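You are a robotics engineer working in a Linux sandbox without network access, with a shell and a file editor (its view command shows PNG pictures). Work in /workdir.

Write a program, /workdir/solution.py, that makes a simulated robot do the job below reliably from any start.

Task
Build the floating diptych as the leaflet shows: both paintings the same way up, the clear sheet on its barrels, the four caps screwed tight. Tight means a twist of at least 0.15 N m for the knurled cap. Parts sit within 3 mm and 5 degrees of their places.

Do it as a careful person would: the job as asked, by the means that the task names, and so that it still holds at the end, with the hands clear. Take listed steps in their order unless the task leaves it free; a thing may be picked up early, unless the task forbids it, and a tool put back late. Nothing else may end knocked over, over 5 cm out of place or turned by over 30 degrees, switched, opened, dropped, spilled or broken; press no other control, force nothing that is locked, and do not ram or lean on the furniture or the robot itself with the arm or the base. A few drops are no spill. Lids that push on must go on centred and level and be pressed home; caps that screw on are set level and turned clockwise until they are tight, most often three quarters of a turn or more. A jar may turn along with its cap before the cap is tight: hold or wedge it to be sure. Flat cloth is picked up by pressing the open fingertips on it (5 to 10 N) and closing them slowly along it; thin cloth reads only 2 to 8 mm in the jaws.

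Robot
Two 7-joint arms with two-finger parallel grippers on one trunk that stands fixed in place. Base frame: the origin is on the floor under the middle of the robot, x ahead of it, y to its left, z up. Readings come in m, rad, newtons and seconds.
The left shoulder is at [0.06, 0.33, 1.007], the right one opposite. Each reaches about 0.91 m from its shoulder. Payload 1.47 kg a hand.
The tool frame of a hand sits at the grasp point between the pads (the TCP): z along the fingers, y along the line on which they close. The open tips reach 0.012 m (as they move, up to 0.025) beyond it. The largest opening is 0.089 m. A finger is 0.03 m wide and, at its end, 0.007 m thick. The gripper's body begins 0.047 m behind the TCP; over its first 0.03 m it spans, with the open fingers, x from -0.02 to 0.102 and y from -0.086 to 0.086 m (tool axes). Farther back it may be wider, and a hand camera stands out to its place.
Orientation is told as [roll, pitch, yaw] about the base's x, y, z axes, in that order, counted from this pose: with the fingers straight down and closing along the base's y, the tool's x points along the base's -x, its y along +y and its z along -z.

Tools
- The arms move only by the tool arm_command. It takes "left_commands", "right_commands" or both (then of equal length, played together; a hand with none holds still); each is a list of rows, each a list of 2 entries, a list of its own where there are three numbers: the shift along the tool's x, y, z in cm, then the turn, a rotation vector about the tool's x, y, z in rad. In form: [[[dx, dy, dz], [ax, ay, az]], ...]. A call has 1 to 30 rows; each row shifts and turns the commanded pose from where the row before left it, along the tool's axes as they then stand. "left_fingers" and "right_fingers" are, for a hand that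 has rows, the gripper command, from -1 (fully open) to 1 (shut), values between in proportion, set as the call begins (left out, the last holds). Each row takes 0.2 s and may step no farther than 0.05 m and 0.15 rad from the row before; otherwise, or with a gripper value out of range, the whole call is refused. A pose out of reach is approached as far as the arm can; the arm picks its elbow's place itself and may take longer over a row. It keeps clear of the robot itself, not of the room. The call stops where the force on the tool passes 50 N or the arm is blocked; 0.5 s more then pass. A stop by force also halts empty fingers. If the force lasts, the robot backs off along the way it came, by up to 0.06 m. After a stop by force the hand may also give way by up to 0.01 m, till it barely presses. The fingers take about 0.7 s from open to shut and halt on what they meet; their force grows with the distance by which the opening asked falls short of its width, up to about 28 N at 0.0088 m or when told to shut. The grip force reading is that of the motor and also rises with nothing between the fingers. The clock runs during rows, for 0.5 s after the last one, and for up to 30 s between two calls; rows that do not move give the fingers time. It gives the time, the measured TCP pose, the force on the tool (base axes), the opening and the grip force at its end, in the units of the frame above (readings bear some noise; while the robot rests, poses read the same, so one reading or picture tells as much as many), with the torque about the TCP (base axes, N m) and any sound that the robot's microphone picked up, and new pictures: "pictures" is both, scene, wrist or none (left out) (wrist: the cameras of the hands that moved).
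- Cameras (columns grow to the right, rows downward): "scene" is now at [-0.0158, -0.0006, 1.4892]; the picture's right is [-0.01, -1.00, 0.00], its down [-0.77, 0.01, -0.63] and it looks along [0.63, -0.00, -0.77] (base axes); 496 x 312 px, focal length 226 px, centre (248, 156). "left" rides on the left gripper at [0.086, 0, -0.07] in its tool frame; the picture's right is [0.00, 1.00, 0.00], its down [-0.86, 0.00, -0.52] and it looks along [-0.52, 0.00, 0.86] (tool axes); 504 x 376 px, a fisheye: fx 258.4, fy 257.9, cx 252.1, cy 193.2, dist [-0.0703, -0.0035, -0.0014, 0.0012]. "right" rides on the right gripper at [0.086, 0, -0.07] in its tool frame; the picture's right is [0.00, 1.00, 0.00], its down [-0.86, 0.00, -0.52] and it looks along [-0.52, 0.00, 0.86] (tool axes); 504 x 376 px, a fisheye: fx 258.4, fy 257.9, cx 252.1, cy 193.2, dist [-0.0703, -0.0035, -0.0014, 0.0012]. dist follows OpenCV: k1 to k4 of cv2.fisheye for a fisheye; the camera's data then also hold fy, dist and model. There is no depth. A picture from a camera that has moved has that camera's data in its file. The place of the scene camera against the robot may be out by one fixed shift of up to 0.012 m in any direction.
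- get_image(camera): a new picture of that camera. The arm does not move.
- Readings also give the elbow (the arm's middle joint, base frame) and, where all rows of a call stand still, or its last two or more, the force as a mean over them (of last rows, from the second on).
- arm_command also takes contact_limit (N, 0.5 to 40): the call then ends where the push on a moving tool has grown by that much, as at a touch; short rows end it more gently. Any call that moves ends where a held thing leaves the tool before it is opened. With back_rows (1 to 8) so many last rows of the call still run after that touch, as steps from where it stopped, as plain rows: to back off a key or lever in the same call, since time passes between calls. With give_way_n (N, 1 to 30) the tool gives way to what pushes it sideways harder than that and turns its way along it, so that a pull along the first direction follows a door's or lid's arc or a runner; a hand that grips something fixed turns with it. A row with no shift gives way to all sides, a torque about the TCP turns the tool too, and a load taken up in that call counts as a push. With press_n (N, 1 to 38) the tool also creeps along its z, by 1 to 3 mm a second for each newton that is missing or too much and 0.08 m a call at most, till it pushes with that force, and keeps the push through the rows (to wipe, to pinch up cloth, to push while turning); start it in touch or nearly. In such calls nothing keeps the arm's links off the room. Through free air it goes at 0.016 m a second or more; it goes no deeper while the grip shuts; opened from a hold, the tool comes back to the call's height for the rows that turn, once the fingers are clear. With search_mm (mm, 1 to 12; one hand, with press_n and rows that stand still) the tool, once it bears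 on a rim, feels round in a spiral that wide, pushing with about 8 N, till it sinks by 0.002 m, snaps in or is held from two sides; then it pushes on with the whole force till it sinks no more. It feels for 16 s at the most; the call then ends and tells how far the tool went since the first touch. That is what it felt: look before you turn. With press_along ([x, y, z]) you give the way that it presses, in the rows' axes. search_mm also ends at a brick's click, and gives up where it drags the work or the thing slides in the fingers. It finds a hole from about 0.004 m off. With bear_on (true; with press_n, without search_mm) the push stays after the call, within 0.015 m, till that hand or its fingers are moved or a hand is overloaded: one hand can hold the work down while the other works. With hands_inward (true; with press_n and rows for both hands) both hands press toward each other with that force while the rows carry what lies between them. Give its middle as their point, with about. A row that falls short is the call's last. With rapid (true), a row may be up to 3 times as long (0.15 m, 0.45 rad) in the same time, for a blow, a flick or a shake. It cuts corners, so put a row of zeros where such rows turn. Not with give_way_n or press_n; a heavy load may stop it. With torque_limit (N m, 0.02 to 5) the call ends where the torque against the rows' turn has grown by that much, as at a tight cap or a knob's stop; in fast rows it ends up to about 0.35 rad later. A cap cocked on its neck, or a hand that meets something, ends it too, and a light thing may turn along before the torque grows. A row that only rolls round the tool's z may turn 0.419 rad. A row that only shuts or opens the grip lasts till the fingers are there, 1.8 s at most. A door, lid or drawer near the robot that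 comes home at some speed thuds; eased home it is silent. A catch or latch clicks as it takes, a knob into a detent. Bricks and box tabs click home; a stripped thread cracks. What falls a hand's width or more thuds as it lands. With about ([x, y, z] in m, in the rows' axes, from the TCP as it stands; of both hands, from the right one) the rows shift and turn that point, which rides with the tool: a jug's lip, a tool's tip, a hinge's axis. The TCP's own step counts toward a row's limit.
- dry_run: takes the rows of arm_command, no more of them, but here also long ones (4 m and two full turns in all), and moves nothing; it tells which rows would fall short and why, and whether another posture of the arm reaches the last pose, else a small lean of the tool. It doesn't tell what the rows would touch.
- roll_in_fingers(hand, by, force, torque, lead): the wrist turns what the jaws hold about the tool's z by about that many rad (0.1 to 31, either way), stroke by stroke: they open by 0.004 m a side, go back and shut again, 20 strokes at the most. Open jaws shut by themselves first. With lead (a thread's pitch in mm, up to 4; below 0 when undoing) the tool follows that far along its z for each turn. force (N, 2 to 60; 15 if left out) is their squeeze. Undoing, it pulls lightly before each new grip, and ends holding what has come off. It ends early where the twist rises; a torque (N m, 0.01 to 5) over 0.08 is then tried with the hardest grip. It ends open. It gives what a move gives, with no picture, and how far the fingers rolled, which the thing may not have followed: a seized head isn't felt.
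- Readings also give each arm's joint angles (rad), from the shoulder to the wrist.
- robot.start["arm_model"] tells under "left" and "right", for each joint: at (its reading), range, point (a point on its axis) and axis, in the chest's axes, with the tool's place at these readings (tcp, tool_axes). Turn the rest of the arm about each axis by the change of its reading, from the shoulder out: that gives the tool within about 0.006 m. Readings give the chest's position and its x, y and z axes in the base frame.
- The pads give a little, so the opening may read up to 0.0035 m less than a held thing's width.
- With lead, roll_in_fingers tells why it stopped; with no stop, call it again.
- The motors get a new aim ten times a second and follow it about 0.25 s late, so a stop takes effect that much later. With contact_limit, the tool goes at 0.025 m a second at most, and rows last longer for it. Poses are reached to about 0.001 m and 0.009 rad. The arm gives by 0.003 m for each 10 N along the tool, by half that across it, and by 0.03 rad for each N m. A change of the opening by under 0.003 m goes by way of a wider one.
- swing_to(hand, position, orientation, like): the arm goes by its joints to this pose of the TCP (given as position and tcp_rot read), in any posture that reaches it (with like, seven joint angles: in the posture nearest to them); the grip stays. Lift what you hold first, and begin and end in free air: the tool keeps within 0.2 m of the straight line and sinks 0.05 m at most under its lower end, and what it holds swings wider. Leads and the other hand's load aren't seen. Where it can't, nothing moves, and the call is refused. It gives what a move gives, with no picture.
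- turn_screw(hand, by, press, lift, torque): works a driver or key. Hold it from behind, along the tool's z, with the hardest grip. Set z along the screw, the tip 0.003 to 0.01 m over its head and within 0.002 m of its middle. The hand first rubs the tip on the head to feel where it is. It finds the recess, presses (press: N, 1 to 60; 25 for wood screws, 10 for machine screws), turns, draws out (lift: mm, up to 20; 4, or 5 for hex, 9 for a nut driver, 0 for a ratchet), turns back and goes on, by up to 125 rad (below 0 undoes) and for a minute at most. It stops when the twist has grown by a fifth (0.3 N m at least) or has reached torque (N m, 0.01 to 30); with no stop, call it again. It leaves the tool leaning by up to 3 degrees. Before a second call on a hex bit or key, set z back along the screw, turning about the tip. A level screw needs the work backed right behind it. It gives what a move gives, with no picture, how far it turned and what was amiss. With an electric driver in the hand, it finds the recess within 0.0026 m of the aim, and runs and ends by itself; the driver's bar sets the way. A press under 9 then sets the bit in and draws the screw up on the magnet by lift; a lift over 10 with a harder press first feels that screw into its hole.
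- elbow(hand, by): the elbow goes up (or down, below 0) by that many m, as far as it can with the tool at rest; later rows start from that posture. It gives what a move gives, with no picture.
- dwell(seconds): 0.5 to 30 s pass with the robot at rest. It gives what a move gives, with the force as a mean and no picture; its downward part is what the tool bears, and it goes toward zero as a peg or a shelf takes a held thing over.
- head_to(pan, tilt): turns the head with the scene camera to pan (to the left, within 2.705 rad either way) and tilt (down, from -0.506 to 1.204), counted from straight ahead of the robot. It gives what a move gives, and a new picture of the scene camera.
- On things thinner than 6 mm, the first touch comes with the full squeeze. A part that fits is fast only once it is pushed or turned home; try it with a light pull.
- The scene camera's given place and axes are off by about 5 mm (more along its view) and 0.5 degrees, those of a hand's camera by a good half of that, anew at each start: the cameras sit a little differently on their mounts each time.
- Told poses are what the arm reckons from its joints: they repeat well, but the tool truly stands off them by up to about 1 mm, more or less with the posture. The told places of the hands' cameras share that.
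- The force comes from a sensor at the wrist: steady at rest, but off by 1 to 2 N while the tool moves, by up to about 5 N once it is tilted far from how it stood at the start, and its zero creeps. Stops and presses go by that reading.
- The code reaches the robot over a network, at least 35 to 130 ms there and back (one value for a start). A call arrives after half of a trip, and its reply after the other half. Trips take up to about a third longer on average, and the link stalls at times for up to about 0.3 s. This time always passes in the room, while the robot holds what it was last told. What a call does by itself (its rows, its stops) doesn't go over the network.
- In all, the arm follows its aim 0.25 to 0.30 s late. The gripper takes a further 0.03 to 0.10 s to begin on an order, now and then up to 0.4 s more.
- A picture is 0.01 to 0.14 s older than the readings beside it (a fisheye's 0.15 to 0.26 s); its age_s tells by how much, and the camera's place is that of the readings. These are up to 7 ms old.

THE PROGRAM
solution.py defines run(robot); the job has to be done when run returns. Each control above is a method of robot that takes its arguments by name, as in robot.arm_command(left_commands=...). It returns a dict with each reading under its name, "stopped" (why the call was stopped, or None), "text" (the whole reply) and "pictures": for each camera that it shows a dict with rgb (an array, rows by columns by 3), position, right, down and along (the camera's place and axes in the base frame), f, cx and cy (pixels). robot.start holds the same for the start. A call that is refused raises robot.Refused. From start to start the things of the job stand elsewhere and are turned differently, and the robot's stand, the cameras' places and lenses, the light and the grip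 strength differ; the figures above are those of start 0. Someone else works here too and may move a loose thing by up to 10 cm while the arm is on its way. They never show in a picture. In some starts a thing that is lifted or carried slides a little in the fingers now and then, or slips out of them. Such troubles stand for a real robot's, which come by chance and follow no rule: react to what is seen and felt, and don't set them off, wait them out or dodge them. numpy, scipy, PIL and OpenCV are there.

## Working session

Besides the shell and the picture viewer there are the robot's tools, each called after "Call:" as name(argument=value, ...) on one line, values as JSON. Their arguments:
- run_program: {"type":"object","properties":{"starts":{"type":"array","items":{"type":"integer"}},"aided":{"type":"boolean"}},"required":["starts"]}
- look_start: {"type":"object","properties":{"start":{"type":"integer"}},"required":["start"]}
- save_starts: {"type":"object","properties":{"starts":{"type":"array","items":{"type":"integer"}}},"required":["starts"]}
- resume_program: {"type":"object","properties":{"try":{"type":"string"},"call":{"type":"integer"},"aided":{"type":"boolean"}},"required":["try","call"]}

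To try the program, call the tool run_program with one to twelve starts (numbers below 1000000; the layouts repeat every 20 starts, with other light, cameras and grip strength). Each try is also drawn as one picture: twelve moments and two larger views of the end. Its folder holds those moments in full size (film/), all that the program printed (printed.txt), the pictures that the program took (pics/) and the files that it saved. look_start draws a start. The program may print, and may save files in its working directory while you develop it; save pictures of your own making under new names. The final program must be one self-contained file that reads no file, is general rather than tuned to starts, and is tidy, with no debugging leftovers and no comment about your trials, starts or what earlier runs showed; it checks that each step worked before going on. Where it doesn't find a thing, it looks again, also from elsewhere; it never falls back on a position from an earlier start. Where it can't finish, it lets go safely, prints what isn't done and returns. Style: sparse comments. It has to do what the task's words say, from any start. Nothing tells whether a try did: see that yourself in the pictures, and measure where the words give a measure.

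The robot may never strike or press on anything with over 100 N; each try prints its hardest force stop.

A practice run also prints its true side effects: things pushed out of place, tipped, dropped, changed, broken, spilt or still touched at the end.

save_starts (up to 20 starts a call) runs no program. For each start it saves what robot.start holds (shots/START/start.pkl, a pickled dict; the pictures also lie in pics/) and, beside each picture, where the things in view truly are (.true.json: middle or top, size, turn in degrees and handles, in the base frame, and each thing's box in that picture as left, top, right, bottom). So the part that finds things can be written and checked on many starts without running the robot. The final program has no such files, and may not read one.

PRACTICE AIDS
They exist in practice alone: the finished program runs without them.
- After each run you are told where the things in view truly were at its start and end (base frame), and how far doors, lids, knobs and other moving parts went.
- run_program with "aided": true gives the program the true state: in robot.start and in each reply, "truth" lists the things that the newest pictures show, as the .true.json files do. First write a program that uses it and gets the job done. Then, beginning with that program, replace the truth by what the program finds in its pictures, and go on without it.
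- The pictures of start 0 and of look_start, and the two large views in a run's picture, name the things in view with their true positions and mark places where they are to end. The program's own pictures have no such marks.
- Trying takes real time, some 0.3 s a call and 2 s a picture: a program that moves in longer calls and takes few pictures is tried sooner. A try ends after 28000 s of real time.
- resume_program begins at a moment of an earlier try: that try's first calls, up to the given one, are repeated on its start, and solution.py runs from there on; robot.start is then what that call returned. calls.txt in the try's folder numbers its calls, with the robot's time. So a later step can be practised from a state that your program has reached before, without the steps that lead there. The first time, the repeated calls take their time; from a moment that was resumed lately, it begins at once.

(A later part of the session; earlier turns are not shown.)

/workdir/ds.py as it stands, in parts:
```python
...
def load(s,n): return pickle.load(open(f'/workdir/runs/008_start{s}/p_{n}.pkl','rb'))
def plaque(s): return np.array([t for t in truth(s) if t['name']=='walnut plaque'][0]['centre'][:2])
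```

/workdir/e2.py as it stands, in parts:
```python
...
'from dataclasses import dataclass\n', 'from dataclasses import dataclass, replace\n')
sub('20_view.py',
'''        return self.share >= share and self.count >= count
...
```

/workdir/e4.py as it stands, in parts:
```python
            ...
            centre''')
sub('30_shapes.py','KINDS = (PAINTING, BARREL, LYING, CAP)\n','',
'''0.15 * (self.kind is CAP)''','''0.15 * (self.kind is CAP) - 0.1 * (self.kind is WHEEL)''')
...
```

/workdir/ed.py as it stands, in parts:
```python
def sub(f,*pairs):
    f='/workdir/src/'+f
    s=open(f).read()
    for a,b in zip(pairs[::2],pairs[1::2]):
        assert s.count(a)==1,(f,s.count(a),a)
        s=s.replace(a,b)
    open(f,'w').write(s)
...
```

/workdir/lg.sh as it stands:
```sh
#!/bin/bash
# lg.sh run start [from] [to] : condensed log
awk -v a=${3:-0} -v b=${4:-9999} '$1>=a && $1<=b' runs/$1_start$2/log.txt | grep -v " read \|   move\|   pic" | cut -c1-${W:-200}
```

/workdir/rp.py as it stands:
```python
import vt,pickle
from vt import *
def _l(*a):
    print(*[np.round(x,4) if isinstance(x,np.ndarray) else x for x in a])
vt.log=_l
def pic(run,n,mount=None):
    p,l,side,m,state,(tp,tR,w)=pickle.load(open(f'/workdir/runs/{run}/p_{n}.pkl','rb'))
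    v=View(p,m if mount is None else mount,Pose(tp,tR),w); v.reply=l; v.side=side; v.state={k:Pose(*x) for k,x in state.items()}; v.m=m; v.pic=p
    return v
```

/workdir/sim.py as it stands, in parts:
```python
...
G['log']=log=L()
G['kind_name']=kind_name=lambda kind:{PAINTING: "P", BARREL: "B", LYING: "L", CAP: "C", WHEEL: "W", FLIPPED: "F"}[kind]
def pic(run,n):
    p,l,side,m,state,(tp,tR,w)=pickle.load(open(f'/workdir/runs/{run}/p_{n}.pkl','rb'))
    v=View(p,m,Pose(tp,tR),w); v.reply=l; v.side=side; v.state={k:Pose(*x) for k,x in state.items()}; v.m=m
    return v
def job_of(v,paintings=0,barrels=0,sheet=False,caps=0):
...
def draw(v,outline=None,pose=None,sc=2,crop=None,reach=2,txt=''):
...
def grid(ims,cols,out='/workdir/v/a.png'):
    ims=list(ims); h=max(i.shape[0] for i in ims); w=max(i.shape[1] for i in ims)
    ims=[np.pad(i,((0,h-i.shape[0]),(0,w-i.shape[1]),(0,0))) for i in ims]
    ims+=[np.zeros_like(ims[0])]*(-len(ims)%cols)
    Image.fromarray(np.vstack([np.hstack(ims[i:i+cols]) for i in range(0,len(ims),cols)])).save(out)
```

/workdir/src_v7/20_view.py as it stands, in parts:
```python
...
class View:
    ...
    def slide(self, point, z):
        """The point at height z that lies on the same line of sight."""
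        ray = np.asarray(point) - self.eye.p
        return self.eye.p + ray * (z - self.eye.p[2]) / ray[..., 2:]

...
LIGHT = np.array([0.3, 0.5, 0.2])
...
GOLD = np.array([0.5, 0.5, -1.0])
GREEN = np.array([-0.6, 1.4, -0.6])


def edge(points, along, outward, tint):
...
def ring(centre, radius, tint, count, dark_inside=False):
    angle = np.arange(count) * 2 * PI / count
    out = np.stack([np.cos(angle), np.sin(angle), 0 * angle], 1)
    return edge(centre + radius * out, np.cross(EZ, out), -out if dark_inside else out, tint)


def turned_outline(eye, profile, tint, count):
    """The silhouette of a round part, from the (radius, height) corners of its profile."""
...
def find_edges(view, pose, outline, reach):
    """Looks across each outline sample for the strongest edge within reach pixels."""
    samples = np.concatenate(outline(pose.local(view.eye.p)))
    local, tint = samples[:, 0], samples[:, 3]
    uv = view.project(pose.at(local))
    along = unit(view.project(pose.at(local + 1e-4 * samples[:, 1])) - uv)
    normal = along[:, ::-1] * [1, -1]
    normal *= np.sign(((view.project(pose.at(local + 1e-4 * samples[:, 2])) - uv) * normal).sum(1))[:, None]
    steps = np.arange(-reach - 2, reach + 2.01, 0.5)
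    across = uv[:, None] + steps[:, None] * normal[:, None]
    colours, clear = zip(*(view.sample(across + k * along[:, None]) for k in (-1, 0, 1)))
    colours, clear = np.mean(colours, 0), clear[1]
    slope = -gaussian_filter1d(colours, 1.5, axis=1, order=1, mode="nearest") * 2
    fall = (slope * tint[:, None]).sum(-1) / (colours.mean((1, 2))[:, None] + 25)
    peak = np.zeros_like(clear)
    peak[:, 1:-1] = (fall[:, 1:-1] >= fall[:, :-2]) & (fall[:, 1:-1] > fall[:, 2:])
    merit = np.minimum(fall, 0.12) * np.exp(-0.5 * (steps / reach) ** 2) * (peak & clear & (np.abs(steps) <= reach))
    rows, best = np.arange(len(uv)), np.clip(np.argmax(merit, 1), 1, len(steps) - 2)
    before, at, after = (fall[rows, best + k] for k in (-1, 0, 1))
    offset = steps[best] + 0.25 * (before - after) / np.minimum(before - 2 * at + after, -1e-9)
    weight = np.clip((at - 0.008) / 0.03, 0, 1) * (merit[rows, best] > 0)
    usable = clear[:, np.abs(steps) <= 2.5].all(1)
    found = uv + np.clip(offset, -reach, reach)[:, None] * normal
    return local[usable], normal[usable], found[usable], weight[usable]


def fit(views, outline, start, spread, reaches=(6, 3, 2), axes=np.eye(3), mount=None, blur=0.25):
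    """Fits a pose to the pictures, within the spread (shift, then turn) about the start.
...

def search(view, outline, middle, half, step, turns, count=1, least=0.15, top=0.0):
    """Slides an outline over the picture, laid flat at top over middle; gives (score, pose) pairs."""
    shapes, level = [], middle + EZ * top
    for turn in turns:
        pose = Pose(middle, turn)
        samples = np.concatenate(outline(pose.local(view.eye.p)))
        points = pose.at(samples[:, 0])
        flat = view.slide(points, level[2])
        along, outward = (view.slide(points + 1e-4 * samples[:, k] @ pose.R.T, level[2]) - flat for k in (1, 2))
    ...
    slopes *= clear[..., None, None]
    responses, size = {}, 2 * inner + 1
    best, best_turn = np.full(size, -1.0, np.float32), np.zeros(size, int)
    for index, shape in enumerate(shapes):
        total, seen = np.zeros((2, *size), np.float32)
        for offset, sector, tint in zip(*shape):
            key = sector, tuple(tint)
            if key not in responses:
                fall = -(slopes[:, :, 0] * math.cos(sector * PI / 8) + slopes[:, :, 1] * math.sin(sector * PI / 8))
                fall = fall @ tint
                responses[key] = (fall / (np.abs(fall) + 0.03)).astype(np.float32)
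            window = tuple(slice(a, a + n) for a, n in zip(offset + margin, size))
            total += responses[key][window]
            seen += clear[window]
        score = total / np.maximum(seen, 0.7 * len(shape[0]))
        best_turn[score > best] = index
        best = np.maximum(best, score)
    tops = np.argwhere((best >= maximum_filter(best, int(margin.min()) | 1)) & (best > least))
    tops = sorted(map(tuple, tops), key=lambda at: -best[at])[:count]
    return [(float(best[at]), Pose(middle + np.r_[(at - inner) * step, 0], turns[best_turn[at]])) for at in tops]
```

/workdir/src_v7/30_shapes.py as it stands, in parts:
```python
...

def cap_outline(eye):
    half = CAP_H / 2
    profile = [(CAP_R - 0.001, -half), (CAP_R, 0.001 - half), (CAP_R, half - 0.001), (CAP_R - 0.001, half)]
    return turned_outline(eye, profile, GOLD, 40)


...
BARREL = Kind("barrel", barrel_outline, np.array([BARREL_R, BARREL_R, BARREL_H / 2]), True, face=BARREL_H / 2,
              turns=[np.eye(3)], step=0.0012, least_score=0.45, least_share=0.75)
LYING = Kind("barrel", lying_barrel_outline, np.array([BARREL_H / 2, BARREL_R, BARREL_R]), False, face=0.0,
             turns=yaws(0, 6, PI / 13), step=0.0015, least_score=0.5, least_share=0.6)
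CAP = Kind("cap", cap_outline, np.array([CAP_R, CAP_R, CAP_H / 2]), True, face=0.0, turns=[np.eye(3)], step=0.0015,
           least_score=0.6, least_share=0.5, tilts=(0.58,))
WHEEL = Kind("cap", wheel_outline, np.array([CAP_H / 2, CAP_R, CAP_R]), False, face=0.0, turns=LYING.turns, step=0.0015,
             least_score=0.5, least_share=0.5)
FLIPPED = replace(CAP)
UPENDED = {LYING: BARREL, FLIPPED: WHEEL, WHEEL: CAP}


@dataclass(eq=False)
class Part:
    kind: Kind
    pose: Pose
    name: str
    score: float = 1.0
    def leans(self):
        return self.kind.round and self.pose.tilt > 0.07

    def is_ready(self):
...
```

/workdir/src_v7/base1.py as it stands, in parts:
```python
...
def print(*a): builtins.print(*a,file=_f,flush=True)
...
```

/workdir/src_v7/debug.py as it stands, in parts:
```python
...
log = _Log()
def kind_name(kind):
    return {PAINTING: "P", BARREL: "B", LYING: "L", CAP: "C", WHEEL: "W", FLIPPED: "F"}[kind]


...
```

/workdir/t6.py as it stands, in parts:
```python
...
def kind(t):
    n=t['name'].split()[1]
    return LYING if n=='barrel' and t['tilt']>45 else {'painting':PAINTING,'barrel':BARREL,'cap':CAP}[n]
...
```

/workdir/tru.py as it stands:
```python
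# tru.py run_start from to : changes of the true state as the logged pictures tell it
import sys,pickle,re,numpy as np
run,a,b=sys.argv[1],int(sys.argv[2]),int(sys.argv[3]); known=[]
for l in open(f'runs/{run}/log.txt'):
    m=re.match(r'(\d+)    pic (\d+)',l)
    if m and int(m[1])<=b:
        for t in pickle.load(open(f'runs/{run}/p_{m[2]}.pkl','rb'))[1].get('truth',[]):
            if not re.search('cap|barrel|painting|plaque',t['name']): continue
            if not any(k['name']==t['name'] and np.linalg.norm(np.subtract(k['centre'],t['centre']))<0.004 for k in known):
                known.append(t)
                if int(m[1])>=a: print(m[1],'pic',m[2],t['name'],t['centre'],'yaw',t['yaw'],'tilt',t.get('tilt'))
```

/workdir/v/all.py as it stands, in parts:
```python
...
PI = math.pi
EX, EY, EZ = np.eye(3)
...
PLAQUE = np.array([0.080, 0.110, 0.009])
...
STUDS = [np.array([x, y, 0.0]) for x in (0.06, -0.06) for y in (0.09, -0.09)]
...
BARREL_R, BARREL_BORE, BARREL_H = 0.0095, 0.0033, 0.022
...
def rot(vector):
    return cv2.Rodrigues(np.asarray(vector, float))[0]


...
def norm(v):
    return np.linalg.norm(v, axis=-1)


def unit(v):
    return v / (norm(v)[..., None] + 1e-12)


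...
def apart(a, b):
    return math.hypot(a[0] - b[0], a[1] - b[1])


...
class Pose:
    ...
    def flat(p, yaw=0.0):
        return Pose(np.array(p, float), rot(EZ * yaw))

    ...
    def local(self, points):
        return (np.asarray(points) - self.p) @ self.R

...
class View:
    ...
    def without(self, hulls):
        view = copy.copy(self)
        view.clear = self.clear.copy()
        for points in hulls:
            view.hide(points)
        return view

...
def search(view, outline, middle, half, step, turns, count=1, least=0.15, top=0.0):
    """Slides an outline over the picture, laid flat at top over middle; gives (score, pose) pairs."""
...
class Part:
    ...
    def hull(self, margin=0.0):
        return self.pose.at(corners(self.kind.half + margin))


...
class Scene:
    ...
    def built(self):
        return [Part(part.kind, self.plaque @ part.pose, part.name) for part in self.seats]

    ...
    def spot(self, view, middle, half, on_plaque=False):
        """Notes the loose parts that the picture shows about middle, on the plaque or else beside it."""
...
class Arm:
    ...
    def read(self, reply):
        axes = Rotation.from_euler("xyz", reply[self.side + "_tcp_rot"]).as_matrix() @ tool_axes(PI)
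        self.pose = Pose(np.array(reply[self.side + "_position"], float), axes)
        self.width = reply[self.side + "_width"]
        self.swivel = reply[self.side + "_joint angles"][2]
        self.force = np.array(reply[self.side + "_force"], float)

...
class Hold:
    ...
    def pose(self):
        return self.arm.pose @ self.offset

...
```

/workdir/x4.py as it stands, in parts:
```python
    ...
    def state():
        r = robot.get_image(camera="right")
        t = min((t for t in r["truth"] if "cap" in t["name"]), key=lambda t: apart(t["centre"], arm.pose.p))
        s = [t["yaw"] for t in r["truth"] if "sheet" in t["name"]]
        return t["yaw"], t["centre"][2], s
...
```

View /workdir/v/a.png

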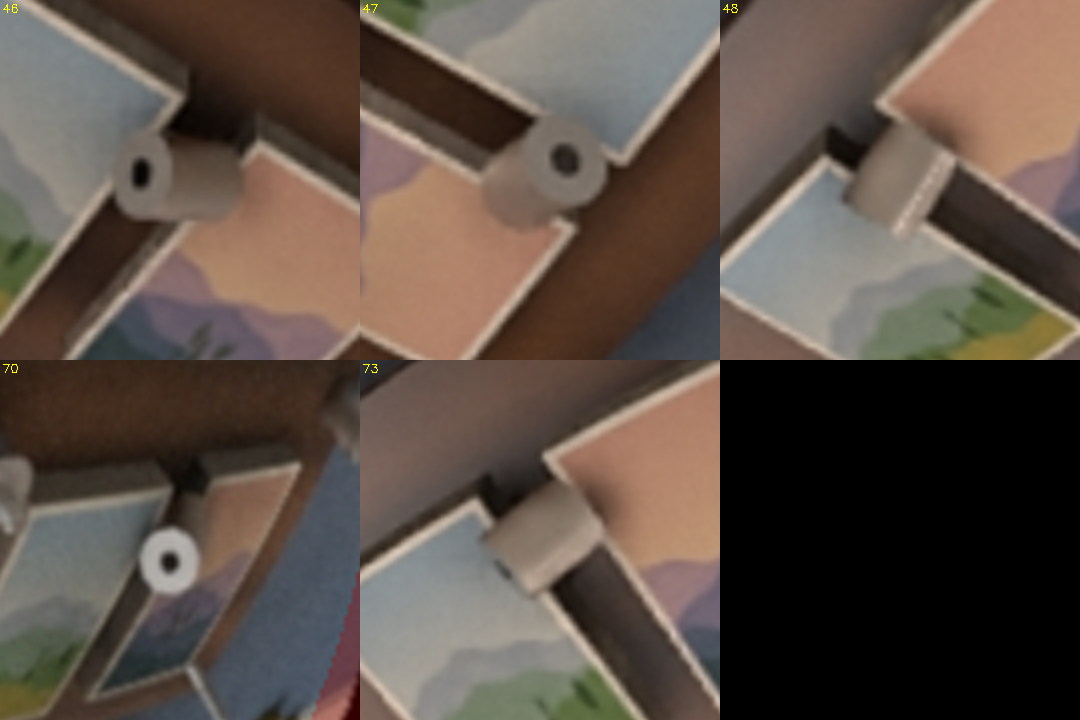

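```bash
cd /workdir && W=170 ./lg.sh 024 1051 61 92 | head -50; echo ...;  W=170 ./lg.sh 024 1051 130 194 | head -40; python tru.py 024_start1051 60 200
```

```text
61 FAULT 1 0.056 0.21 [0.4428 -0.0267 0.8257]
61 MISHAP setting the summer painting injected drop
63 == setting the summer painting
65 plaque [1.0091 0.7067 -0.0000] -0.0008 1 70
65 tumbled [0.4336 -0.0255 0.7544] 0.01 1 102
65 plan summer P [0.4336 -0.0255 0.7544] right 5.14 True lean/twist ([-0.0011 -0.1452 0.0000] -0.7299) 0.073
67 examine summer ((P 1.03 0 1 123) (P 1 0 1 123))
67   is painting [0.4346 -0.0253 0.7559] 0 0
69 MISHAP setting the summer painting the fingers met something on the way down
70 == setting the summer painting
72 plaque [-0.0962 -0.0065 0.0000] -0.0003 1 69
72 tumbled [0.4336 -0.0255 0.7544] 0.01 1 102
72 plan summer P [0.4336 -0.0255 0.7544] right 5.07 True lean/twist ([-0.0039 -0.1448 0.0000] -0.7303) 0.073
74 examine summer ((P 1.04 0 1 123) (P 1 0.01 1 123))
74   is painting [0.4345 -0.0250 0.7559] 0 0
76 MISHAP setting the summer painting the fingers met something on the way down
77 == setting the summer painting
79 plaque [0.0418 -0.0153 -0.0000] -0.0009 1 69
79 tumbled [0.4336 -0.0255 0.7544] 0.01 1 102
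79 plan summer P [0.4336 -0.0255 0.7544] right 5 True lean/twist ([-0.0051 -0.1437 0.0000] -0.7321) 0.073
81 examine summer ((P 1.02 0 1 123) (P 1 0 1 123))
81   is painting [0.4347 -0.0253 0.7559] 0 0
83 MISHAP setting the summer painting the fingers met something on the way down
84 == setting the summer painting
86 plaque [-0.2240 -0.1269 0.0000] -0.0008 1 69
86 tumbled [0.4335 -0.0256 0.7546] 0.01 1 102
86 plan summer P [0.4335 -0.0256 0.7546] right 2.62 True lean/twist ([-0.0014 -0.5943 0.0000] -0.9231) 0.064
88 examine summer ((P 1.04 0 1 136) (P 1 0.02 1 136))
88   is painting [0.4344 -0.0254 0.7559] 0 0
88 plan summer P [0.4344 -0.0254 0.7559] right 5.08 True lean/twist ([0.0004 -0.1500 0.0000] -0.7306) 0.073
90 examine summer ((P 1.04 0 1 123) (P 1 0.01 1 123))
90   is painting [0.4343 -0.0255 0.7559] 0 0
...
130 FAULT 2 0.056 0.28 [0.6285 0.1142 0.8275]
130 MISHAP setting the evening painting injected drop
132 == setting the evening painting
134 plaque [-0.2728 -0.1033 -0.0000] -0.0328 0.14 21
134 tumbled [0.5833 0.1579 0.7699] 0.08 1 83
134 plan evening P [0.6766 0.1784 0.7849] left 4.26 False lean/twist ([-0.0024 -0.1500 0.0000] 0.2389) 0.073
138 examine evening ((P 0.59 0.09 0.59 73) (P 0.54 0.26 0.54 73) (P 0.51 0.14 0.51 70) (P 0.52 0.13 0.52 64))
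138 tumbled [0.6853 0.1396 0.8038] 0.38 0.71 59
138 plan evening P [0.6528 0.1082 0.7739] left 1 True lean/twist ([-0.0000 -0.0000 0.0000] -1.245) 0.073
140 examine evening ((P 0.28 0.06 0.28 35) (P 0.26 0.14 0.26 32) (P 0.32 0.09 0.32 39))
140 tumbled [0.6696 0.1235 0.7717] 0.37 1 68
140   is painting [0.6696 0.1235 0.7717] -0.03 0.37
143 slide evening [0.6696 0.1235 0.7797] [0.0370 -0.0153 0.0000] 0.0147
148 plaque [-2.6 -0.8 0.0] -0.0418 0.16 17
148 tumbled [0.6863 0.1161 0.7660] 0.31 1 97
151 slide evening [0.6863 0.1161 0.7739] [0.0400 0.0000 0.0000] 0.01493
156 plaque [-2.8 -0.6 0.0] -0.0448 0.19 19
156 tumbled [0.6986 0.1158 0.7625] 0.32 1 104
159 slide evening [0.6986 0.1158 0.7704] [0.0283 -0.0283 0.0000] 0.01496
164 plaque [-2.9 -1.5 0.0] -0.0429 0.17 17
164 tumbled [0.7085 0.1119 0.7555] 0.26 0.8 99
167 slide evening [0.7085 0.1119 0.7632] [-0.0283 -0.0283 0.0000] 0.009461
172 plaque [-2.5 -1.5 0.0] -0.0452 0.2 17
172 tumbled [0.7097 0.1098 0.7558] 0.01 1 123
175 slide evening [0.7097 0.1098 0.7633] [-0.0283 -0.0283 0.0000] 0.009485
180 plaque [-2.6 -0.5 0.0] -0.0413 0.21 17
180 tumbled [0.7096 0.1093 0.7557] 0 1 102
183 slide evening [0.7096 0.1093 0.7632] [-0.0283 -0.0283 0.0000] 0.009563
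188 plaque [-3.0 -0.2 0.0] -0.0381 0.19 15
188 tumbled [0.7100 0.1058 0.7561] 0.01 1 123
191 slide evening [0.7100 0.1058 0.7636] [-0.0283 -0.0283 0.0000] 0.009227
194 MISHAP setting the evening painting no evening is to be seen that a hand can get at
194 == setting the evening painting
65 pic 20 summer painting [0.435, -0.026, 0.756] yaw -90.0 tilt 0
94 pic 29 summer painting [0.435, -0.022, 0.756] yaw -90.0 tilt 0
97 pic 30 summer painting [0.585, 0.158, 0.828] yaw -89.0 tilt 3
97 pic 30 spacer barrel [0.437, 0.03, 0.76] yaw 71.0 tilt 0
103 pic 31 summer painting [0.585, 0.157, 0.77] yaw -91.0 tilt 0
116 pic 34 evening painting [0.626, -0.128, 0.756] yaw -122.0 tilt 0
125 pic 37 evening painting [0.628, 0.106, 0.829] yaw -92.0 tilt 1
134 pic 38 evening painting [0.67, 0.124, 0.773] yaw -92.0 tilt 22
148 pic 41 evening painting [0.687, 0.117, 0.767] yaw -90.0 tilt 18
156 pic 42 evening painting [0.699, 0.117, 0.764] yaw -90.0 tilt 18
164 pic 43 evening painting [0.71, 0.112, 0.756] yaw -90.0 tilt 0
188 pic 46 evening painting [0.71, 0.107, 0.756] yaw -90.0 tilt 0
```

```bash
cd /workdir && W=170 ./lg.sh 024 1055 177 245 | head -70; python tru.py 024_start1055 120 250; W=150 ./lg.sh 024 1059 394 424
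```

```text
177 FAULT belief [-8.8 33.4 0.0] -0.0435
182 FAULT 4 0.018 0.51 [0.3702 0.2450 0.8369]
182 MISHAP setting barrel 3 injected drop
184 == setting barrel 3
186 plaque [-0.3207 0.4286 0.0000] -0.0455 0.12 13
186 plan barrel B [0.3819 0.2655 0.7683] right 1.44 True lean/twist ([0.0000 -0.0000 0.0000] 0.08251) 0.036
188 examine barrel ((B 1 0.06 1 40) (L 0.44 0.2 0.44 15) (L 0.41 0 0.36 10) (L 0.41 0 0.36 10) (L 0.41 0 0.36 10) (L 0.34 0 0.29 8) (L 0.3 0 0.25 7) (L 0.38 0 0.32 9) (L 
188   is barrel [0.3812 0.2646 0.7647] -0 0.06
188 plan barrel B [0.3812 0.2646 0.7647] left 3.26 True lean/twist ([-0.2322 0.0530 0.0000] 1.314) 0.036
192 examine barrel ((B 1 0.03 1 40) (L 0.37 0 0.32 11) (L 0.26 0 0.21 7) (L 0.23 0 0.18 5) (L 0.3 0 0.25 7) (L 0.36 0 0.32 9) (L 0.5 0.13 0.5 17) (L 0.32 0.09 0.32 11))
192   is barrel [0.3802 0.2643 0.7625] -0 0.03
196 grip rest [-2.3 0.1 -0.0] 0.77 23 0.0172
197 MISHAP setting barrel 3 the barrel slipped out
199 == setting barrel 3
201 plaque [0.0 2.1 -0.0] -0.0324 0.05 7
201 plan barrel B [0.3900 0.2584 0.7781] right 0.32 True lean/twist ([-0.0000 -0.0000 0.0000] -0.5188) 0.036
205 examine barrel ((B 0.58 0 0.55 22) (L 0.44 0 0.39 11) (L 0.34 0 0.29 8) (L 0.29 0 0.25 7) (L 0.26 0 0.21 6) (L 0.4 0 0.36 10) (L 0.56 0 0.5 14) (L 0.29 0 0.24 8) (L 0
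205 plan barrel B [0.4951 0.2100 0.7781] right 1.67 True lean/twist ([-0.0000 -0.0000 0.0000] -1.401) 0.036
207 examine barrel ((B 0.86 0 0.84 32) (L 0.4 0 0.35 7) (L 0.35 0 0.3 9) (L 0.26 0 0.2 6) (L 0.38 0 0.32 10) (L 0.45 0 0.39 9) (L 0.4 0 0.35 8) (L 0.36 0 0.3 6))
207   is barrel [0.4943 0.2105 0.7781] -0 0
211 grip rest [1.0138 0.1284 0.0002] 0.84 26 0.0188
214 grip air [0.1844 -0.0242 0.0965] 1 31 | [0.5196 -0.0296 -0.0687] [0.0001 -0.0112 0.0000] 1 31
214 plaque [2.1 -0.2 0.0] -0.0352 0.1 8
219 FAULT 5 0.019 0.54 [0.4201 0.2128 0.8304]
219 MISHAP setting barrel 3 injected drop
221 == setting barrel 3
223 plaque [2.1 0.2 -0.0] -0.0714 0.1 11
223 plan barrel L [0.4244 0.2189 0.7876] right 1.03 False lean/twist ([0.0000 -0.0000 0.0000] -0.04705) 0.036
225 examine barrel ((B 0.35 0 0.3 12) (B 0.35 0 0.3 12) (L 0.68 0 0.65 22) (L 0.68 0 0.65 22) (L 0.71 0 0.68 23) (L 0.71 0 0.68 23) (L 0.38 0 0.32 11) (L 0.38 0 0.32 11) 
225   is barrel [0.4251 0.2191 0.7876] 0.92 0
230 MISHAP setting barrel 3 the fingers missed the barrel
230 == setting barrel 3
232 plaque [1.0694 -0.6334 -0.0001] -0.0466 0.08 8
234 plaque [6.2 1.5 0.0] -0.0543 0.17 15
234 plan barrel B [0.3707 0.2653 0.7781] right 0.41 True lean/twist ([0.0000 0.0000 -0.0000] 0.4776) 0.036
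237 examine barrel ((B 0.82 0.17 0.82 33) (L 0.5 0.29 0.5 17) (L 0.47 0.02 0.47 16) (L 0.43 0.06 0.43 12) (L 0.46 0.1 0.46 13) (L 0.48 0 0.43 12) (L 0.27 0 0.21 6) (L 0.3
237   is barrel [0.3758 0.2718 0.7738] 0 0.17
242 MISHAP setting barrel 3 the fingers missed the barrel
244 end cpu 36
126 pic 35 spacer barrel [0.334, 0.119, 0.758] yaw 148.0 tilt 90
142 pic 38 spacer barrel [0.564, 0.07, 0.758] yaw 111.0 tilt 90
167 pic 44 spacer barrel [0.563, 0.065, 0.76] yaw 172.0 tilt 0
186 pic 47 spacer barrel [0.38, 0.261, 0.76] yaw 39.0 tilt 0
201 pic 51 spacer barrel [0.376, 0.262, 0.76] yaw 36.0 tilt 0
214 pic 55 spacer barrel [0.369, 0.246, 0.837] yaw -142.0 tilt 0
223 pic 56 spacer barrel [0.42, 0.213, 0.776] yaw 141.0 tilt 90
394 FAULT 5 0.025 0.74 [0.5351 0.0567 0.8272]
394 MISHAP screwing on cap 3 injected drop
396 == screwing on cap 3
398 plaque [1.6 -0.3 -0.0] 0.0092 1 133
398 plan cap C [0.5518 0.0753 0.7997] right 0.03 True lean/twist ([-0.0000 0.0000 0.0000] 0.8678) 0.042
400 examine cap ((C 1.15 0 0.95 38) (W 0.63 0 0.57 23) (W 0.56 0 0.5 20) (W 0.63 0 0.57 23) (W 0.54 0 0.5 20) (W 0.45 0 0.4 16) (W 0.37 0 0.33 13) (W 
400   is cap [0.5519 0.0750 0.7997] -0.01 0
403 grip rest [0.9242 0.0479 0.0001] 1 24 0.0249
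409 FAULT 6 0.025 0.71 [0.5340 0.0978 0.8253]
409 MISHAP screwing on cap 3 injected drop
411 == screwing on cap 3
413 plaque [0.3932 -0.7870 -0.0002] 0.0099 1 128
415 plaque [-0.5021 0.5986 -0.0001] 0.0058 1 111
417 plaque [0.1035 -0.1315 -0.0002] 0.0098 0.96 108
417 plan cap C [0.5539 -0.4225 0.7495] right 0.5 True lean/twist ([0.1500 -0.0006 0.0000] -1.318) 0.042
419 examine cap ((C 1.15 0.57 1 40) (W 0.7 0 0.65 26) (W 0.64 0 0.6 24) (W 0.8 0.32 0.8 32) (W 0.75 0.39 0.75 30) (W 0.72 0.43 0.72 29) (W 0.6 0.44 0.
419   is cap [0.5522 -0.4276 0.7532] -0 0.57
423 aside cap [0.5842 -0.1550 0.7614] False 0.52 ([-0.0474 0.1423 0.0000] 0)
424 MISHAP screwing on cap 3 stopped in row 13 (right hand): the held thing left the tool; the commanded pose is now the measured one
```

```bash
cd /workdir && cat > t52.py <<'EOF'
from sim import *
ims=[]
for n in (95,96,97,105,106,108):
    v=pic('024_start1059',n); job=job_of(v,2,4,True,2); sc=job.scene
    v2=v.without([p.hull(0.002) for p in sc.built() if p.kind.round])
    ims.append(draw(v2,None,Pose.flat([0.54,0.113,0.8]),sc=3,crop=60,txt=str(n)))
    sc.spot(v,np.array([0.534,0.098,0.793]),0.15,True)
    print(n,[(kind_name(p.kind),p.pose.p,round(p.score,2)) for p in sc.sightings])
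grid(ims,3)
EOF
python t52.py | grep -v ^read
```

```text
95 [('B', array([0.3022, 0.2626, 0.7507]), 0.0), ('L', array([0.5265, 0.1246, 0.8022]), 0.08), ('L', array([0.5646, 0.0892, 0.8022]), 0.01), ('W', array([0.5478, 0.1137, 0.8052]), 0.02)]
96 [('P', array([0.575 , 0.1298, 0.8002]), 0.15), ('L', array([0.536 , 0.0686, 0.8022]), 0.01), ('W', array([0.5068, 0.137 , 0.807 ]), 0.04)]
97 [('L', array([0.5889, 0.1478, 0.7582]), 0.05), ('L', array([0.4934, 0.1312, 0.7582]), 0.04), ('L', array([0.5584, 0.0534, 0.8022]), 0.02), ('C', array([0.5265, 0.1439, 0.7557]), 0.25), ('W', array([0.5993, 0.2822, 0.7612]), 0.01)]
105 [('P', array([0.5878, 0.1276, 0.8002]), 0.14), ('L', array([0.5547, 0.0911, 0.8022]), 0.05), ('W', array([0.4719, 0.0528, 0.7612]), 0.05), ('W', array([0.4558, 0.0412, 0.7612]), 0.02)]
106 [('P', array([0.5899, 0.1314, 0.8002]), 0.13), ('L', array([0.312 , 0.2237, 0.7492]), 0.06), ('L', array([0.371 , 0.1146, 0.7492]), 0.01), ('L', array([0.6102, 0.0103, 0.8022]), 0.0), ('C', array([0.5209, 0.1053, 0.7997]), 0.13)]
108 [('L', array([0.5576, 0.0847, 0.8022]), 0.01), ('C', array([0.5208, 0.1052, 0.7997]), 0.19), ('W', array([0.5477, 0.116 , 0.8052]), 0.05), ('W', array([0.6425, 0.1367, 0.8059]), 0.01)]
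```

View /workdir/v/a.png

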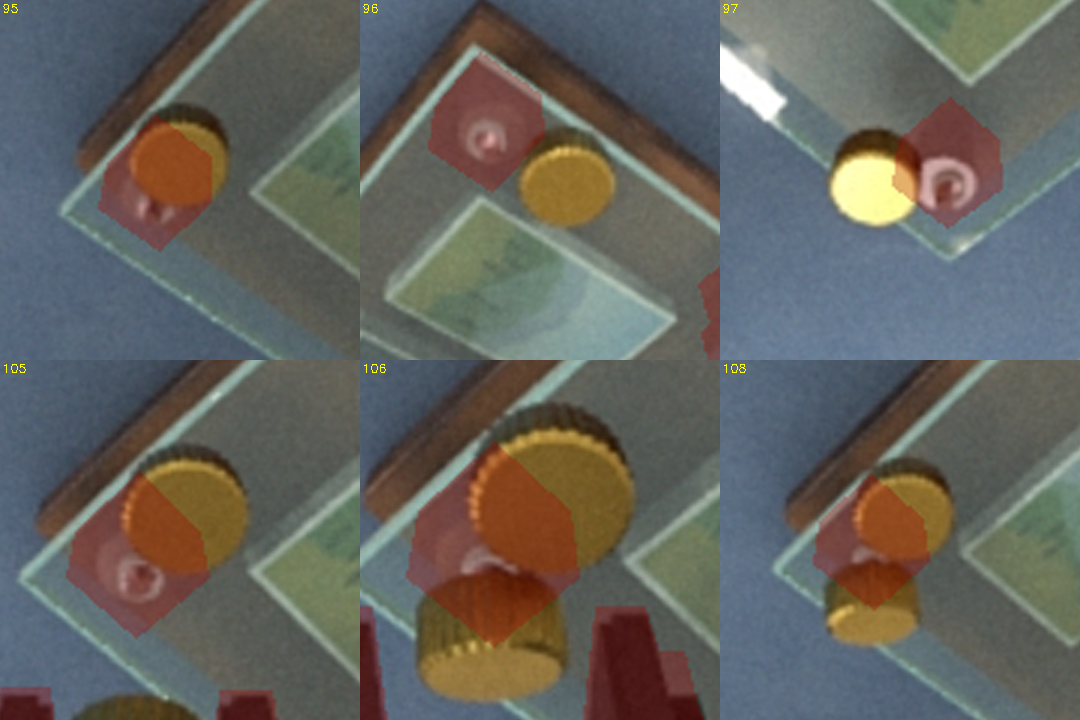

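```bash
cd /workdir && cat > mkstray.py <<'EOF'
from sim import *
import re,os
cases=[]
for d in sorted(glob.glob('runs/0*')):
    if not os.path.exists(d+'/log.txt') or int(d[5:8])<15 or int(d.split('start')[1])<1000: continue
    L=open(d+'/log.txt').read().split('\n'); step=''; n={'P':0,'B':0,'C':0}; sheet=False; seen={}
    for l in L:
        m=re.match(r'(\d+)    pic (\d+)',l)
        if not m: continue
        v=pic(d[5:],int(m[2])) if True else None
        T=v.reply.get('truth',[])
        if 'sheet' not in v.state or 'board' not in v.state: continue
        pl=v.state['plaque']
        for t in T:
            if not re.search('cap|barrel',t['name']): continue
            c=np.array(t['centre']); q=pl.local(c)
            if (np.abs(q[:2])-PLAQUE[:2]).max()>0.02 or q[2]>0.05: continue
            tilt=min(t.get('tilt',0),180-t.get('tilt',0))
            if min(apart(q,s) for s in STUDS)<0.004 and tilt<5: continue
            if norm(v.tool.p-c)<0.04: continue
            if unit(v.eye.local(c))[2]<0.75 or norm(v.eye.p-c)>0.26: continue
            key=(t['name'],*np.round(c/0.004).astype(int))
            seen.setdefault(key,[]).append((int(m[2]),c,t['yaw'],t.get('tilt'),q))
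    for k,x in seen.items():
        print(d[5:],k[0][-6:],np.round(x[0][4]*1000).astype(int),x[0][2],x[0][3],[a[0] for a in x][:12])
        cases.append((d[5:],k[0].split()[-1],x[0][1],x[0][3],[a[0] for a in x]))
pickle.dump(cases,open('stray.pkl','wb'))
EOF
python mkstray.py; python - <<'EOF'
import pickle
print(pickle.load(open('/workdir/runs/024_start1059/p_106.pkl','rb'))[1]['truth'][:3])
EOF
```

```text
016_start1020 ed cap [-39 -99  33] -171.0 0 [223, 226, 233, 239, 244, 252, 257, 263, 270, 271]
016_start1032 ed cap [60 20 34] 105.0 0 [58, 61, 63, 64, 67, 68, 69, 70, 76, 83, 86]
016_start1032 ed cap [-96  12 -10] 18.0 0 [79, 80, 81]
016_start1032 ed cap [59 19 34] 105.0 0 [90, 91, 96]
016_start1034 barrel [ -1 -83   9] -100.0 90 [27, 34, 35, 38, 42]
016_start1034 ed cap [-33 -56  33] -46.0 0 [184, 189, 193, 194, 195, 196, 199, 201, 202, 203, 208, 213]
024_start1041 barrel [ -5 125  11] 76.0 0 [76]
024_start1041 ed cap [ -6 125  36] 79.0 0 [76]
024_start1041 barrel [ -5 -56  11] 110.0 0 [77, 93, 96, 97]
024_start1041 ed cap [-64  44  33] -33.0 0 [87, 88]
024_start1041 barrel [-41  69  11] 155.0 0 [90, 91, 107, 117, 118, 119]
024_start1041 barrel [79 66 11] 76.0 0 [90, 91, 108, 118, 119]
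024_start1041 ed cap [-39  58  37] -28.0 21 [90]
024_start1041 ed cap [79 66 33] 62.0 0 [90, 91, 108, 116, 118]
024_start1041 barrel [ -46 -110   11] -16.0 0 [92, 93, 94, 96, 97]
024_start1041 ed cap [  74 -114   33] -57.0 0 [93, 96, 97]
024_start1041 ed cap [-51  96 -11] 101.0 0 [116, 118, 119, 120, 128, 132]
024_start1041 barrel [11 39 11] 93.0 0 [128, 130, 134, 135, 137, 139, 147, 148]
024_start1041 ed cap [10 39 33] 79.0 0 [128, 134, 135, 136, 137, 139, 147]
024_start1041 ed cap [-71  98 -11] 101.0 0 [135, 137, 138, 139, 147, 148]
024_start1048 barrel [ 50 -72  11] 39.0 0 [50, 67, 72, 73, 90]
024_start1048 barrel [ 33 108  11] 173.0 0 [51, 66, 68]
024_start1048 barrel [59 -7  9] 13.0 90 [52, 53]
024_start1048 barrel [-82  91  11] -50.0 0 [66, 72]
024_start1048 barrel [-75 -89  11] -135.0 0 [67, 73, 90]
024_start1054 barrel [29  0 16] -156.0 55 [46, 47, 48, 52, 62, 64, 65, 66, 71, 73, 90, 93]
024_start1054 barrel [  60 -109   11] -63.0 0 [59]
024_start1054 barrel [36 85 11] -13.0 0 [62, 63]
024_start1055 barrel [67 61 11] 131.0 0 [47, 48, 49, 51, 52, 53]
024_start1055 barrel [-50 106  -7] 39.0 0 [47, 48, 49]
024_start1055 barrel [-54 107  -7] 36.0 0 [51, 52, 54, 55, 56, 57, 58, 59, 60]
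024_start1055 barrel [-8 60  9] 141.0 90 [56, 57, 58, 59, 60]
024_start1059 ed cap [-31  54  33] 47.0 0 [92, 93]
024_start1059 ed cap [-38  97  33] 17.0 0 [95, 96, 97, 105]
024_start1059 ed cap [-36  99  33] 16.0 0 [106, 107, 108, 109, 110, 111, 112, 113, 114, 117, 118, 119]
024_start1059 ed cap [-63  87  38] 126.0 27 [107, 108, 109, 110, 111, 112, 113]
024_start1059 ed cap [-61  87  38] 125.0 27 [117, 118, 119, 120, 121, 122, 128, 129, 130, 139, 140, 146]
[{'name': 'summer painting', 'centre': [0.585, 0.058, 0.77], 'size': [0.056, 0.09, 0.015], 'yaw': -90.0, 'tilt': 0, 'foot_top_z': [0.763, 0.778]}, {'name': 'evening painting', 'centre': [0.586, -0.016, 0.77], 'size': [0.056, 0.09, 0.015], 'yaw': -90.0, 'tilt': 0, 'foot_top_z': [0.763, 0.778]}, {'name': 'clear cover sheet', 'centre': [0.585, 0.019, 0.791], 'size': [0.22, 0.16, 0.004], 'yaw': -90.0, 'tilt': 0, 'foot_top_z': [0.789, 0.793]}]
```

```bash
cd /workdir && cat t40.py; grep -h "stud tip" runs/0{14,15,16,19,23,24}*/log.txt | awk '{print $4}' | sort -n | awk '{a[NR]=$1} END {print NR, a[1],a[2],a[3],a[int(NR*0.1)],a[int(NR/2)],a[int(NR*0.9)],a[NR-5],a[NR-4],a[NR-3],a[NR-2],a[NR-1],a[NR]}'; time python t40.py | tail -15
```

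```text
# replay surveys of the logged runs with the present spotting; compare with truth layouts
from rp import *
import re,glob,time
vt.log=lambda *a:None
import json
spots=[(-0.06, 0.03), (-0.08, -0.19), (-0.07, -0.43),(0.14, -0.45), (0.12, -0.27)]
for d in sorted(glob.glob('runs/01[145]_*')):
    L=open(d+'/log.txt').read()
    if ' board [' not in L: continue
    ns=[int(x) for x in re.findall(r'pic (\d+)',L[:L.index(' board [')])][-5:]
    try: sc=scene_of(pic(d[5:],ns[-1]+1))
    except Exception as e: continue
    lay=int(d.split('start')[1])%20
    T={}
    for f in glob.glob(f'shots/{lay}/pics/*.true.json')+glob.glob(f'shots/{lay}/*.true.json'):
        j=json.load(open(f)); j=j if isinstance(j,list) else j.get('things',j.get('truth',[]))
        for t in j:
            if any(k in t['name'] for k in ('cap','barrel','painting')): T[tuple(t.get('centre',t.get('middle')))]=t['name']
    t0=time.time()
    for n,(x,y) in zip(ns,spots): sc.spot(pic(d[5:],n),sc.board.at([x,y,0]),0.22)
    miss=[(nm,p) for p,nm in T.items() if not any(apart(p,s.pose.p)<0.015 and s.kind.name in nm for s in sc.loose)]
    false=[(kind_name(s.kind),s.pose.p[:2].round(2).tolist(),round(s.score,2)) for s in sc.loose if not any(apart(p,s.pose.p)<0.015 and s.kind.name in nm for p,nm in T.items())]
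    print(d[5:],len(T),''.join(kind_name(s.kind) for s in sc.loose),len(sc.sightings),'miss',miss,'false',false,round(time.time()-t0,1))
126 -0.663 -0.5745 0.4171 3.587 3.984 4.207 4.593 4.791 5.283 5.492 5.594 10.69
011_start52 10 PPBBBLCCC 11 miss [('spacer barrel', (0.534, -0.332, 0.749)), ('knurled cap', (0.673, -0.31, 0.756))] false [('L', [0.67, -0.31], 0.31)] 3.6
011_start58 10 PPBBBBCC 13 miss [('knurled cap', (0.354, -0.096, 0.756)), ('knurled cap', (0.45, -0.306, 0.756))] false [] 3.6
011_start59 10 PPBBBLCCCC 19 miss [('spacer barrel', (0.361, -0.173, 0.749))] false [('L', [0.45, 0.04], 0.15)] 3.5
011_start60 10 PPBBBLCCCC 13 miss [('spacer barrel', (0.794, -0.33, 0.749))] false [('L', [0.7, -0.31], 0.24)] 3.4
011_start63 10 PPBBBLCCCC 15 miss [('spacer barrel', (0.439, -0.437, 0.749))] false [('L', [0.52, -0.27], 0.16)] 3.6
014_start41 10 PPBBBBCCCC 12 miss [('evening painting', (0.725, -0.136, 0.747))] false [('P', [0.49, 0.01], 0.01)] 3.4
014_start42 10 PPBBBBCCCC 16 miss [] false [] 3.4
014_start52 10 PPBBBLCCCC 11 miss [('spacer barrel', (0.534, -0.332, 0.749))] false [('L', [0.63, -0.17], 0.23)] 3.4
014_start59 10 PPBBBLCCCC 15 miss [('spacer barrel', (0.361, -0.173, 0.749))] false [('L', [0.69, -0.32], 0.15)] 3.4
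014_start60 10 PPBBBLCCCC 14 miss [('spacer barrel', (0.794, -0.33, 0.749))] false [('L', [0.7, -0.31], 0.26)] 3.3
014_start63 10 PPBBBLCCCC 15 miss [('spacer barrel', (0.439, -0.437, 0.749))] false [('L', [0.53, -0.27], 0.21)] 3.4
015_start1002 10 PPBBBBCC 14 miss [('knurled cap', (0.665, -0.416, 0.756)), ('knurled cap', (0.541, -0.401, 0.756))] false [] 3.4
015_start1006 10 PPBBBBCCCC 15 miss [] false [] 3.5
015_start1010 10 PBBBBCCC 10 miss [('evening painting', (0.617, -0.395, 0.747)), ('knurled cap', (0.444, -0.371, 0.747))] false [] 3.6
015_start1016 10 PPBBBBCCCC 13 miss [] false [] 3.5
real	1m3.358s
user	1m0.945s
sys	0m2.084s
```

```bash
cd /workdir && cp -r src src_v8 && python t40.py > v/t40_old.txt & cd /workdir && sleep 3 && cat > e10.py <<'EOF'
from ed import *
sub('20_view.py',
"""GREEN = np.array([-0.6, 1.4, -0.6])
""",
"""GREEN = np.array([-0.6, 1.4, -0.6])
ANY_CHANGE = np.zeros(3)
""",
"""    fall = (slope * tint[:, None]).sum(-1) / (colours.mean((1, 2))[:, None] + 25)
""",
"""    fall = np.where(tint.any(1)[:, None], (slope * tint[:, None]).sum(-1), 0.6 * norm(slope))
    fall /= colours.mean((1, 2))[:, None] + 25
""",
"""def search(view, outline,""",
"""def edge_response(slopes, angle, tint):
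    \"\"\"How well each pixel fits an edge that faces this way, from -1 to 1.\"\"\"
    across, along = (slopes[:, :, 0] * math.cos(a) + slopes[:, :, 1] * math.sin(a) for a in (angle, angle + PI / 2))
    fall = -across @ tint if tint.any() else 0.6 * (norm(across) - norm(along))
    return (fall / (np.abs(fall) + 0.03)).astype(np.float32)


def search(view, outline,""",
"""                fall = -(slopes[:, :, 0] * math.cos(sector * PI / 8) + slopes[:, :, 1] * math.sin(sector * PI / 8))
                fall = fall @ tint
                responses[key] = (fall / (np.abs(fall) + 0.03)).astype(np.float32)
""",
"""                responses[key] = edge_response(slopes, sector * PI / 8, tint)
""")
sub('30_shapes.py',
"""def cap_outline(eye):
""",
"""def tumbled_barrel_outline(eye):
    \"\"\"A barrel at any slant, on a ground that may be lighter or darker.\"\"\"
    half, facing = BARREL_H / 2, unit(eye)[2]
    parts = turned_outline(eye, [(BARREL_R, -half), (BARREL_R, half)], ANY_CHANGE, 32)
    if abs(facing) > 0.35:
        face = EZ * half * np.sign(facing)
        rim = ring(face, BARREL_R, ANY_CHANGE, 16)
        parts += [ring(face, BARREL_BORE, LIGHT, 12, dark_inside=True), rim[rim[:, 2] @ unit(eye) > 0.2]]
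    return parts


def cap_outline(eye):
""",
"""UPENDED = {LYING: BARREL, FLIPPED: WHEEL, WHEEL: CAP}
""",
"""UPENDED = {LYING: BARREL, FLIPPED: WHEEL, WHEEL: CAP}

SLANTS = [rot(EZ * k * 2 * PI / count) @ rot(EY * tilt)
          for tilt, count in ((0.0, 1), (0.4, 8), (0.8, 12), (1.2, 16), (PI / 2, 17)) for k in range(count)]
TUMBLED = {"barrel": replace(BARREL, outline=tumbled_barrel_outline, face=0.0, turns=SLANTS, step=0.001,
                             least_score=0.3, least_share=0.75),
           "cap": replace(CAP, turns=SLANTS, least_score=0.5, least_share=0.7)}
""",
"""        return self.kind.round and self.pose.tilt > 0.07
""",
"""        return self.kind in TUMBLED.values() or self.kind.round and self.pose.tilt > 0.07
""")
EOF
sleep 2; python e10.py; sed -i 's/FLIPPED: "F"}\[kind\]/FLIPPED: "F"}.get(kind, "T")/' src/debug.py sim.py vt.py
cat > t53.py <<'EOF'
from sim import *
log.on=False
import time
cases=pickle.load(open('stray.pkl','rb'))
want={('016_start1034','barrel',90):[27,34,35,38,42],('024_start1048','barrel',90):[52,53],('024_start1054','barrel',55):[46,47,48,52,62,64,65,66,71,73,90],('024_start1055','barrel',90):[56,57,58,59,60]}
ims=[]
for run,name,c,tilt,ns in cases:
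    if (run,name,tilt) not in want: continue
    for n in want[run,name,tilt]:
        v=pic(run,n); job=job_of(v,2,0); sc=job.scene; kind=TUMBLED[name]; t0=time.time()
        pl=[t for t in v.reply['truth'] if 'summer' in t['name']]
        mid=np.r_[c[:2]+[0.01,-0.01],sc.plaque.p[2]+0.015]
        hits=search(v,kind.outline,mid,0.07,kind.step,kind.turns,5,0.1)
        res=[]
        for s,p in hits:
            f=fit([v],kind.outline,p,[0.003,0.003,0.004,0.2,0.2,0.2],(3,2,2))
            res.append((f.share,s,f.count,norm(v.slide(f.pose.p,c[2])-c)*1000,f))
        print(run,n,'%.1fs'%(time.time()-t0),' '.join('%s(%.2f %.2f %d z%+.0f t%.0f)'%('*' if r[3]<6 else '',r[1],r[0],r[2],(r[4].pose.p[2]-c[2])*1000,r[4].pose.tilt*57) for r in res))
        good=[r for r in res if r[3]<6]
        ims.append(draw(v,kind.outline,good[0][4].pose,sc=3,crop=33,txt=str(n)) if good else draw(v,None,Pose.flat(c),sc=3,crop=33,txt=str(n)))
grid(ims,6)
EOF
python t53.py
```

```text
016_start1034 27 0.1s *(0.74 0.91 29 z+2 t78) (0.49 0.37 19 z+5 t62) (0.42 0.69 22 z+4 t80) (0.41 0.72 23 z+6 t71) (0.40 0.47 15 z+6 t63)
016_start1034 34 0.1s (0.52 0.41 13 z+5 t78) (0.49 0.52 13 z+7 t69) *(0.48 0.82 14 z+5 t75) (0.48 0.43 20 z+5 t67) (0.47 0.44 20 z+8 t70)
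016_start1034 35 0.1s (0.50 0.54 26 z+6 t89) (0.49 0.65 15 z+5 t36) (0.48 0.72 23 z+4 t82) (0.45 0.83 10 z+6 t83) (0.44 0.44 22 z+5 t72)
016_start1034 38 0.1s *(0.76 0.88 45 z+3 t90) (0.61 0.20 9 z+6 t21) (0.51 0.37 18 z+6 t19) (0.44 0.35 18 z+5 t69) (0.42 0.62 20 z+6 t41)
016_start1034 42 0.1s *(0.68 0.66 21 z+5 t89) (0.52 0.53 17 z+8 t72) (0.48 0.41 13 z+6 t82) (0.46 0.31 10 z+3 t86) (0.46 0.41 21 z+6 t89)
024_start1048 52 0.1s *(0.73 0.90 46 z+5 t89) (0.42 0.44 22 z+6 t83) (0.40 0.50 11 z+6 t83) (0.40 0.33 17 z+8 t41) (0.40 0.47 24 z+5 t87)
024_start1048 53 0.1s *(0.89 1.00 32 z+0 t87) (0.57 0.50 18 z+7 t84) (0.56 0.62 16 z+7 t89) (0.53 0.56 15 z+8 t79) (0.44 0.40 10 z+7 t70)
024_start1054 46 0.1s *(0.50 0.92 47 z-2 t55) (0.48 0.50 16 z+1 t54) (0.45 0.69 22 z-1 t62) (0.45 0.69 22 z-2 t66) (0.43 0.53 17 z-1 t89)
024_start1054 47 0.1s (0.55 0.69 22 z-1 t89) (0.51 0.80 40 z-1 t24) *(0.47 0.96 48 z-1 t55) (0.47 0.59 19 z+1 t46) (0.46 0.69 22 z+1 t88)
024_start1054 48 0.1s *(0.56 0.81 26 z-2 t65) (0.49 0.69 22 z-2 t59) (0.49 0.75 24 z-2 t84) (0.47 0.65 33 z-2 t80) (0.45 0.43 22 z+5 t87)
024_start1054 52 0.1s *(0.78 1.00 44 z-2 t39) (0.48 0.61 14 z-2 t46) (0.45 0.59 19 z-1 t51) (0.45 0.55 17 z+1 t53) (0.44 0.56 18 z-1 t35)
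024_start1054 62 0.1s *(0.78 0.98 43 z-1 t45) (0.53 0.66 19 z-2 t52) (0.46 0.33 16 z-0 t88) (0.44 0.53 17 z-2 t52) (0.43 0.39 20 z+1 t78)
024_start1054 64 0.1s *(0.71 0.83 40 z-2 t58) (0.50 0.47 15 z-1 t84) (0.48 0.56 18 z-3 t48) (0.45 0.66 21 z-2 t87) (0.43 0.50 16 z+1 t87)
024_start1054 65 0.1s *(0.71 0.81 38 z-1 t58) (0.46 0.44 14 z+1 t89) (0.45 0.62 20 z-2 t46) (0.44 0.47 15 z-1 t87) (0.43 0.62 20 z-2 t88)
024_start1054 66 0.1s (0.77 0.69 22 z-0 t52) *(0.60 0.81 26 z-3 t67) (0.54 0.54 15 z+0 t73) (0.46 0.44 14 z+1 t74) (0.45 0.46 13 z+2 t89)
024_start1054 71 0.1s (0.62 0.74 20 z-1 t88) (0.60 0.59 19 z-1 t52) (0.52 0.58 15 z-1 t85) *(0.51 0.50 25 z+0 t88) (0.50 0.49 17 z+1 t75)
024_start1054 73 0.1s *(0.61 0.88 28 z-0 t59) (0.58 0.75 24 z+0 t82) (0.50 0.62 20 z-0 t64) (0.50 0.53 27 z+0 t80) (0.49 0.78 25 z-1 t67)
024_start1054 90 0.1s (0.57 0.78 25 z+2 t75) *(0.56 0.94 48 z+0 t55) (0.55 0.36 18 z-0 t68) (0.54 0.53 27 z-2 t71) (0.47 0.41 21 z-3 t63)
024_start1055 56 0.1s *(0.74 0.80 41 z+3 t88) (0.62 0.47 24 z+7 t69) (0.58 0.34 17 z+5 t16) (0.51 0.69 22 z+5 t88) (0.48 0.69 22 z+5 t59)
024_start1055 57 0.1s *(0.69 0.71 36 z+4 t87) (0.62 0.32 16 z+6 t64) (0.52 0.41 21 z+5 t24) (0.47 0.63 22 z+5 t84) (0.46 0.56 14 z+6 t78)
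024_start1055 58 0.1s *(0.70 0.90 46 z+7 t88) (0.58 0.48 24 z+4 t14) (0.58 0.39 20 z+8 t69) (0.50 0.72 23 z+6 t85) (0.45 0.56 18 z+10 t87)
024_start1055 59 0.1s *(0.67 0.72 23 z+5 t89) (0.58 0.29 14 z+6 t6) (0.56 0.48 24 z+9 t65) (0.48 0.66 21 z+6 t51) (0.43 0.66 21 z+9 t48)
024_start1055 60 0.1s (0.59 0.45 22 z+7 t82) (0.57 0.80 16 z+6 t82) (0.45 0.57 8 z+8 t48) (0.44 0.53 10 z+4 t73) (0.43 0.40 20 z+5 t35)
```

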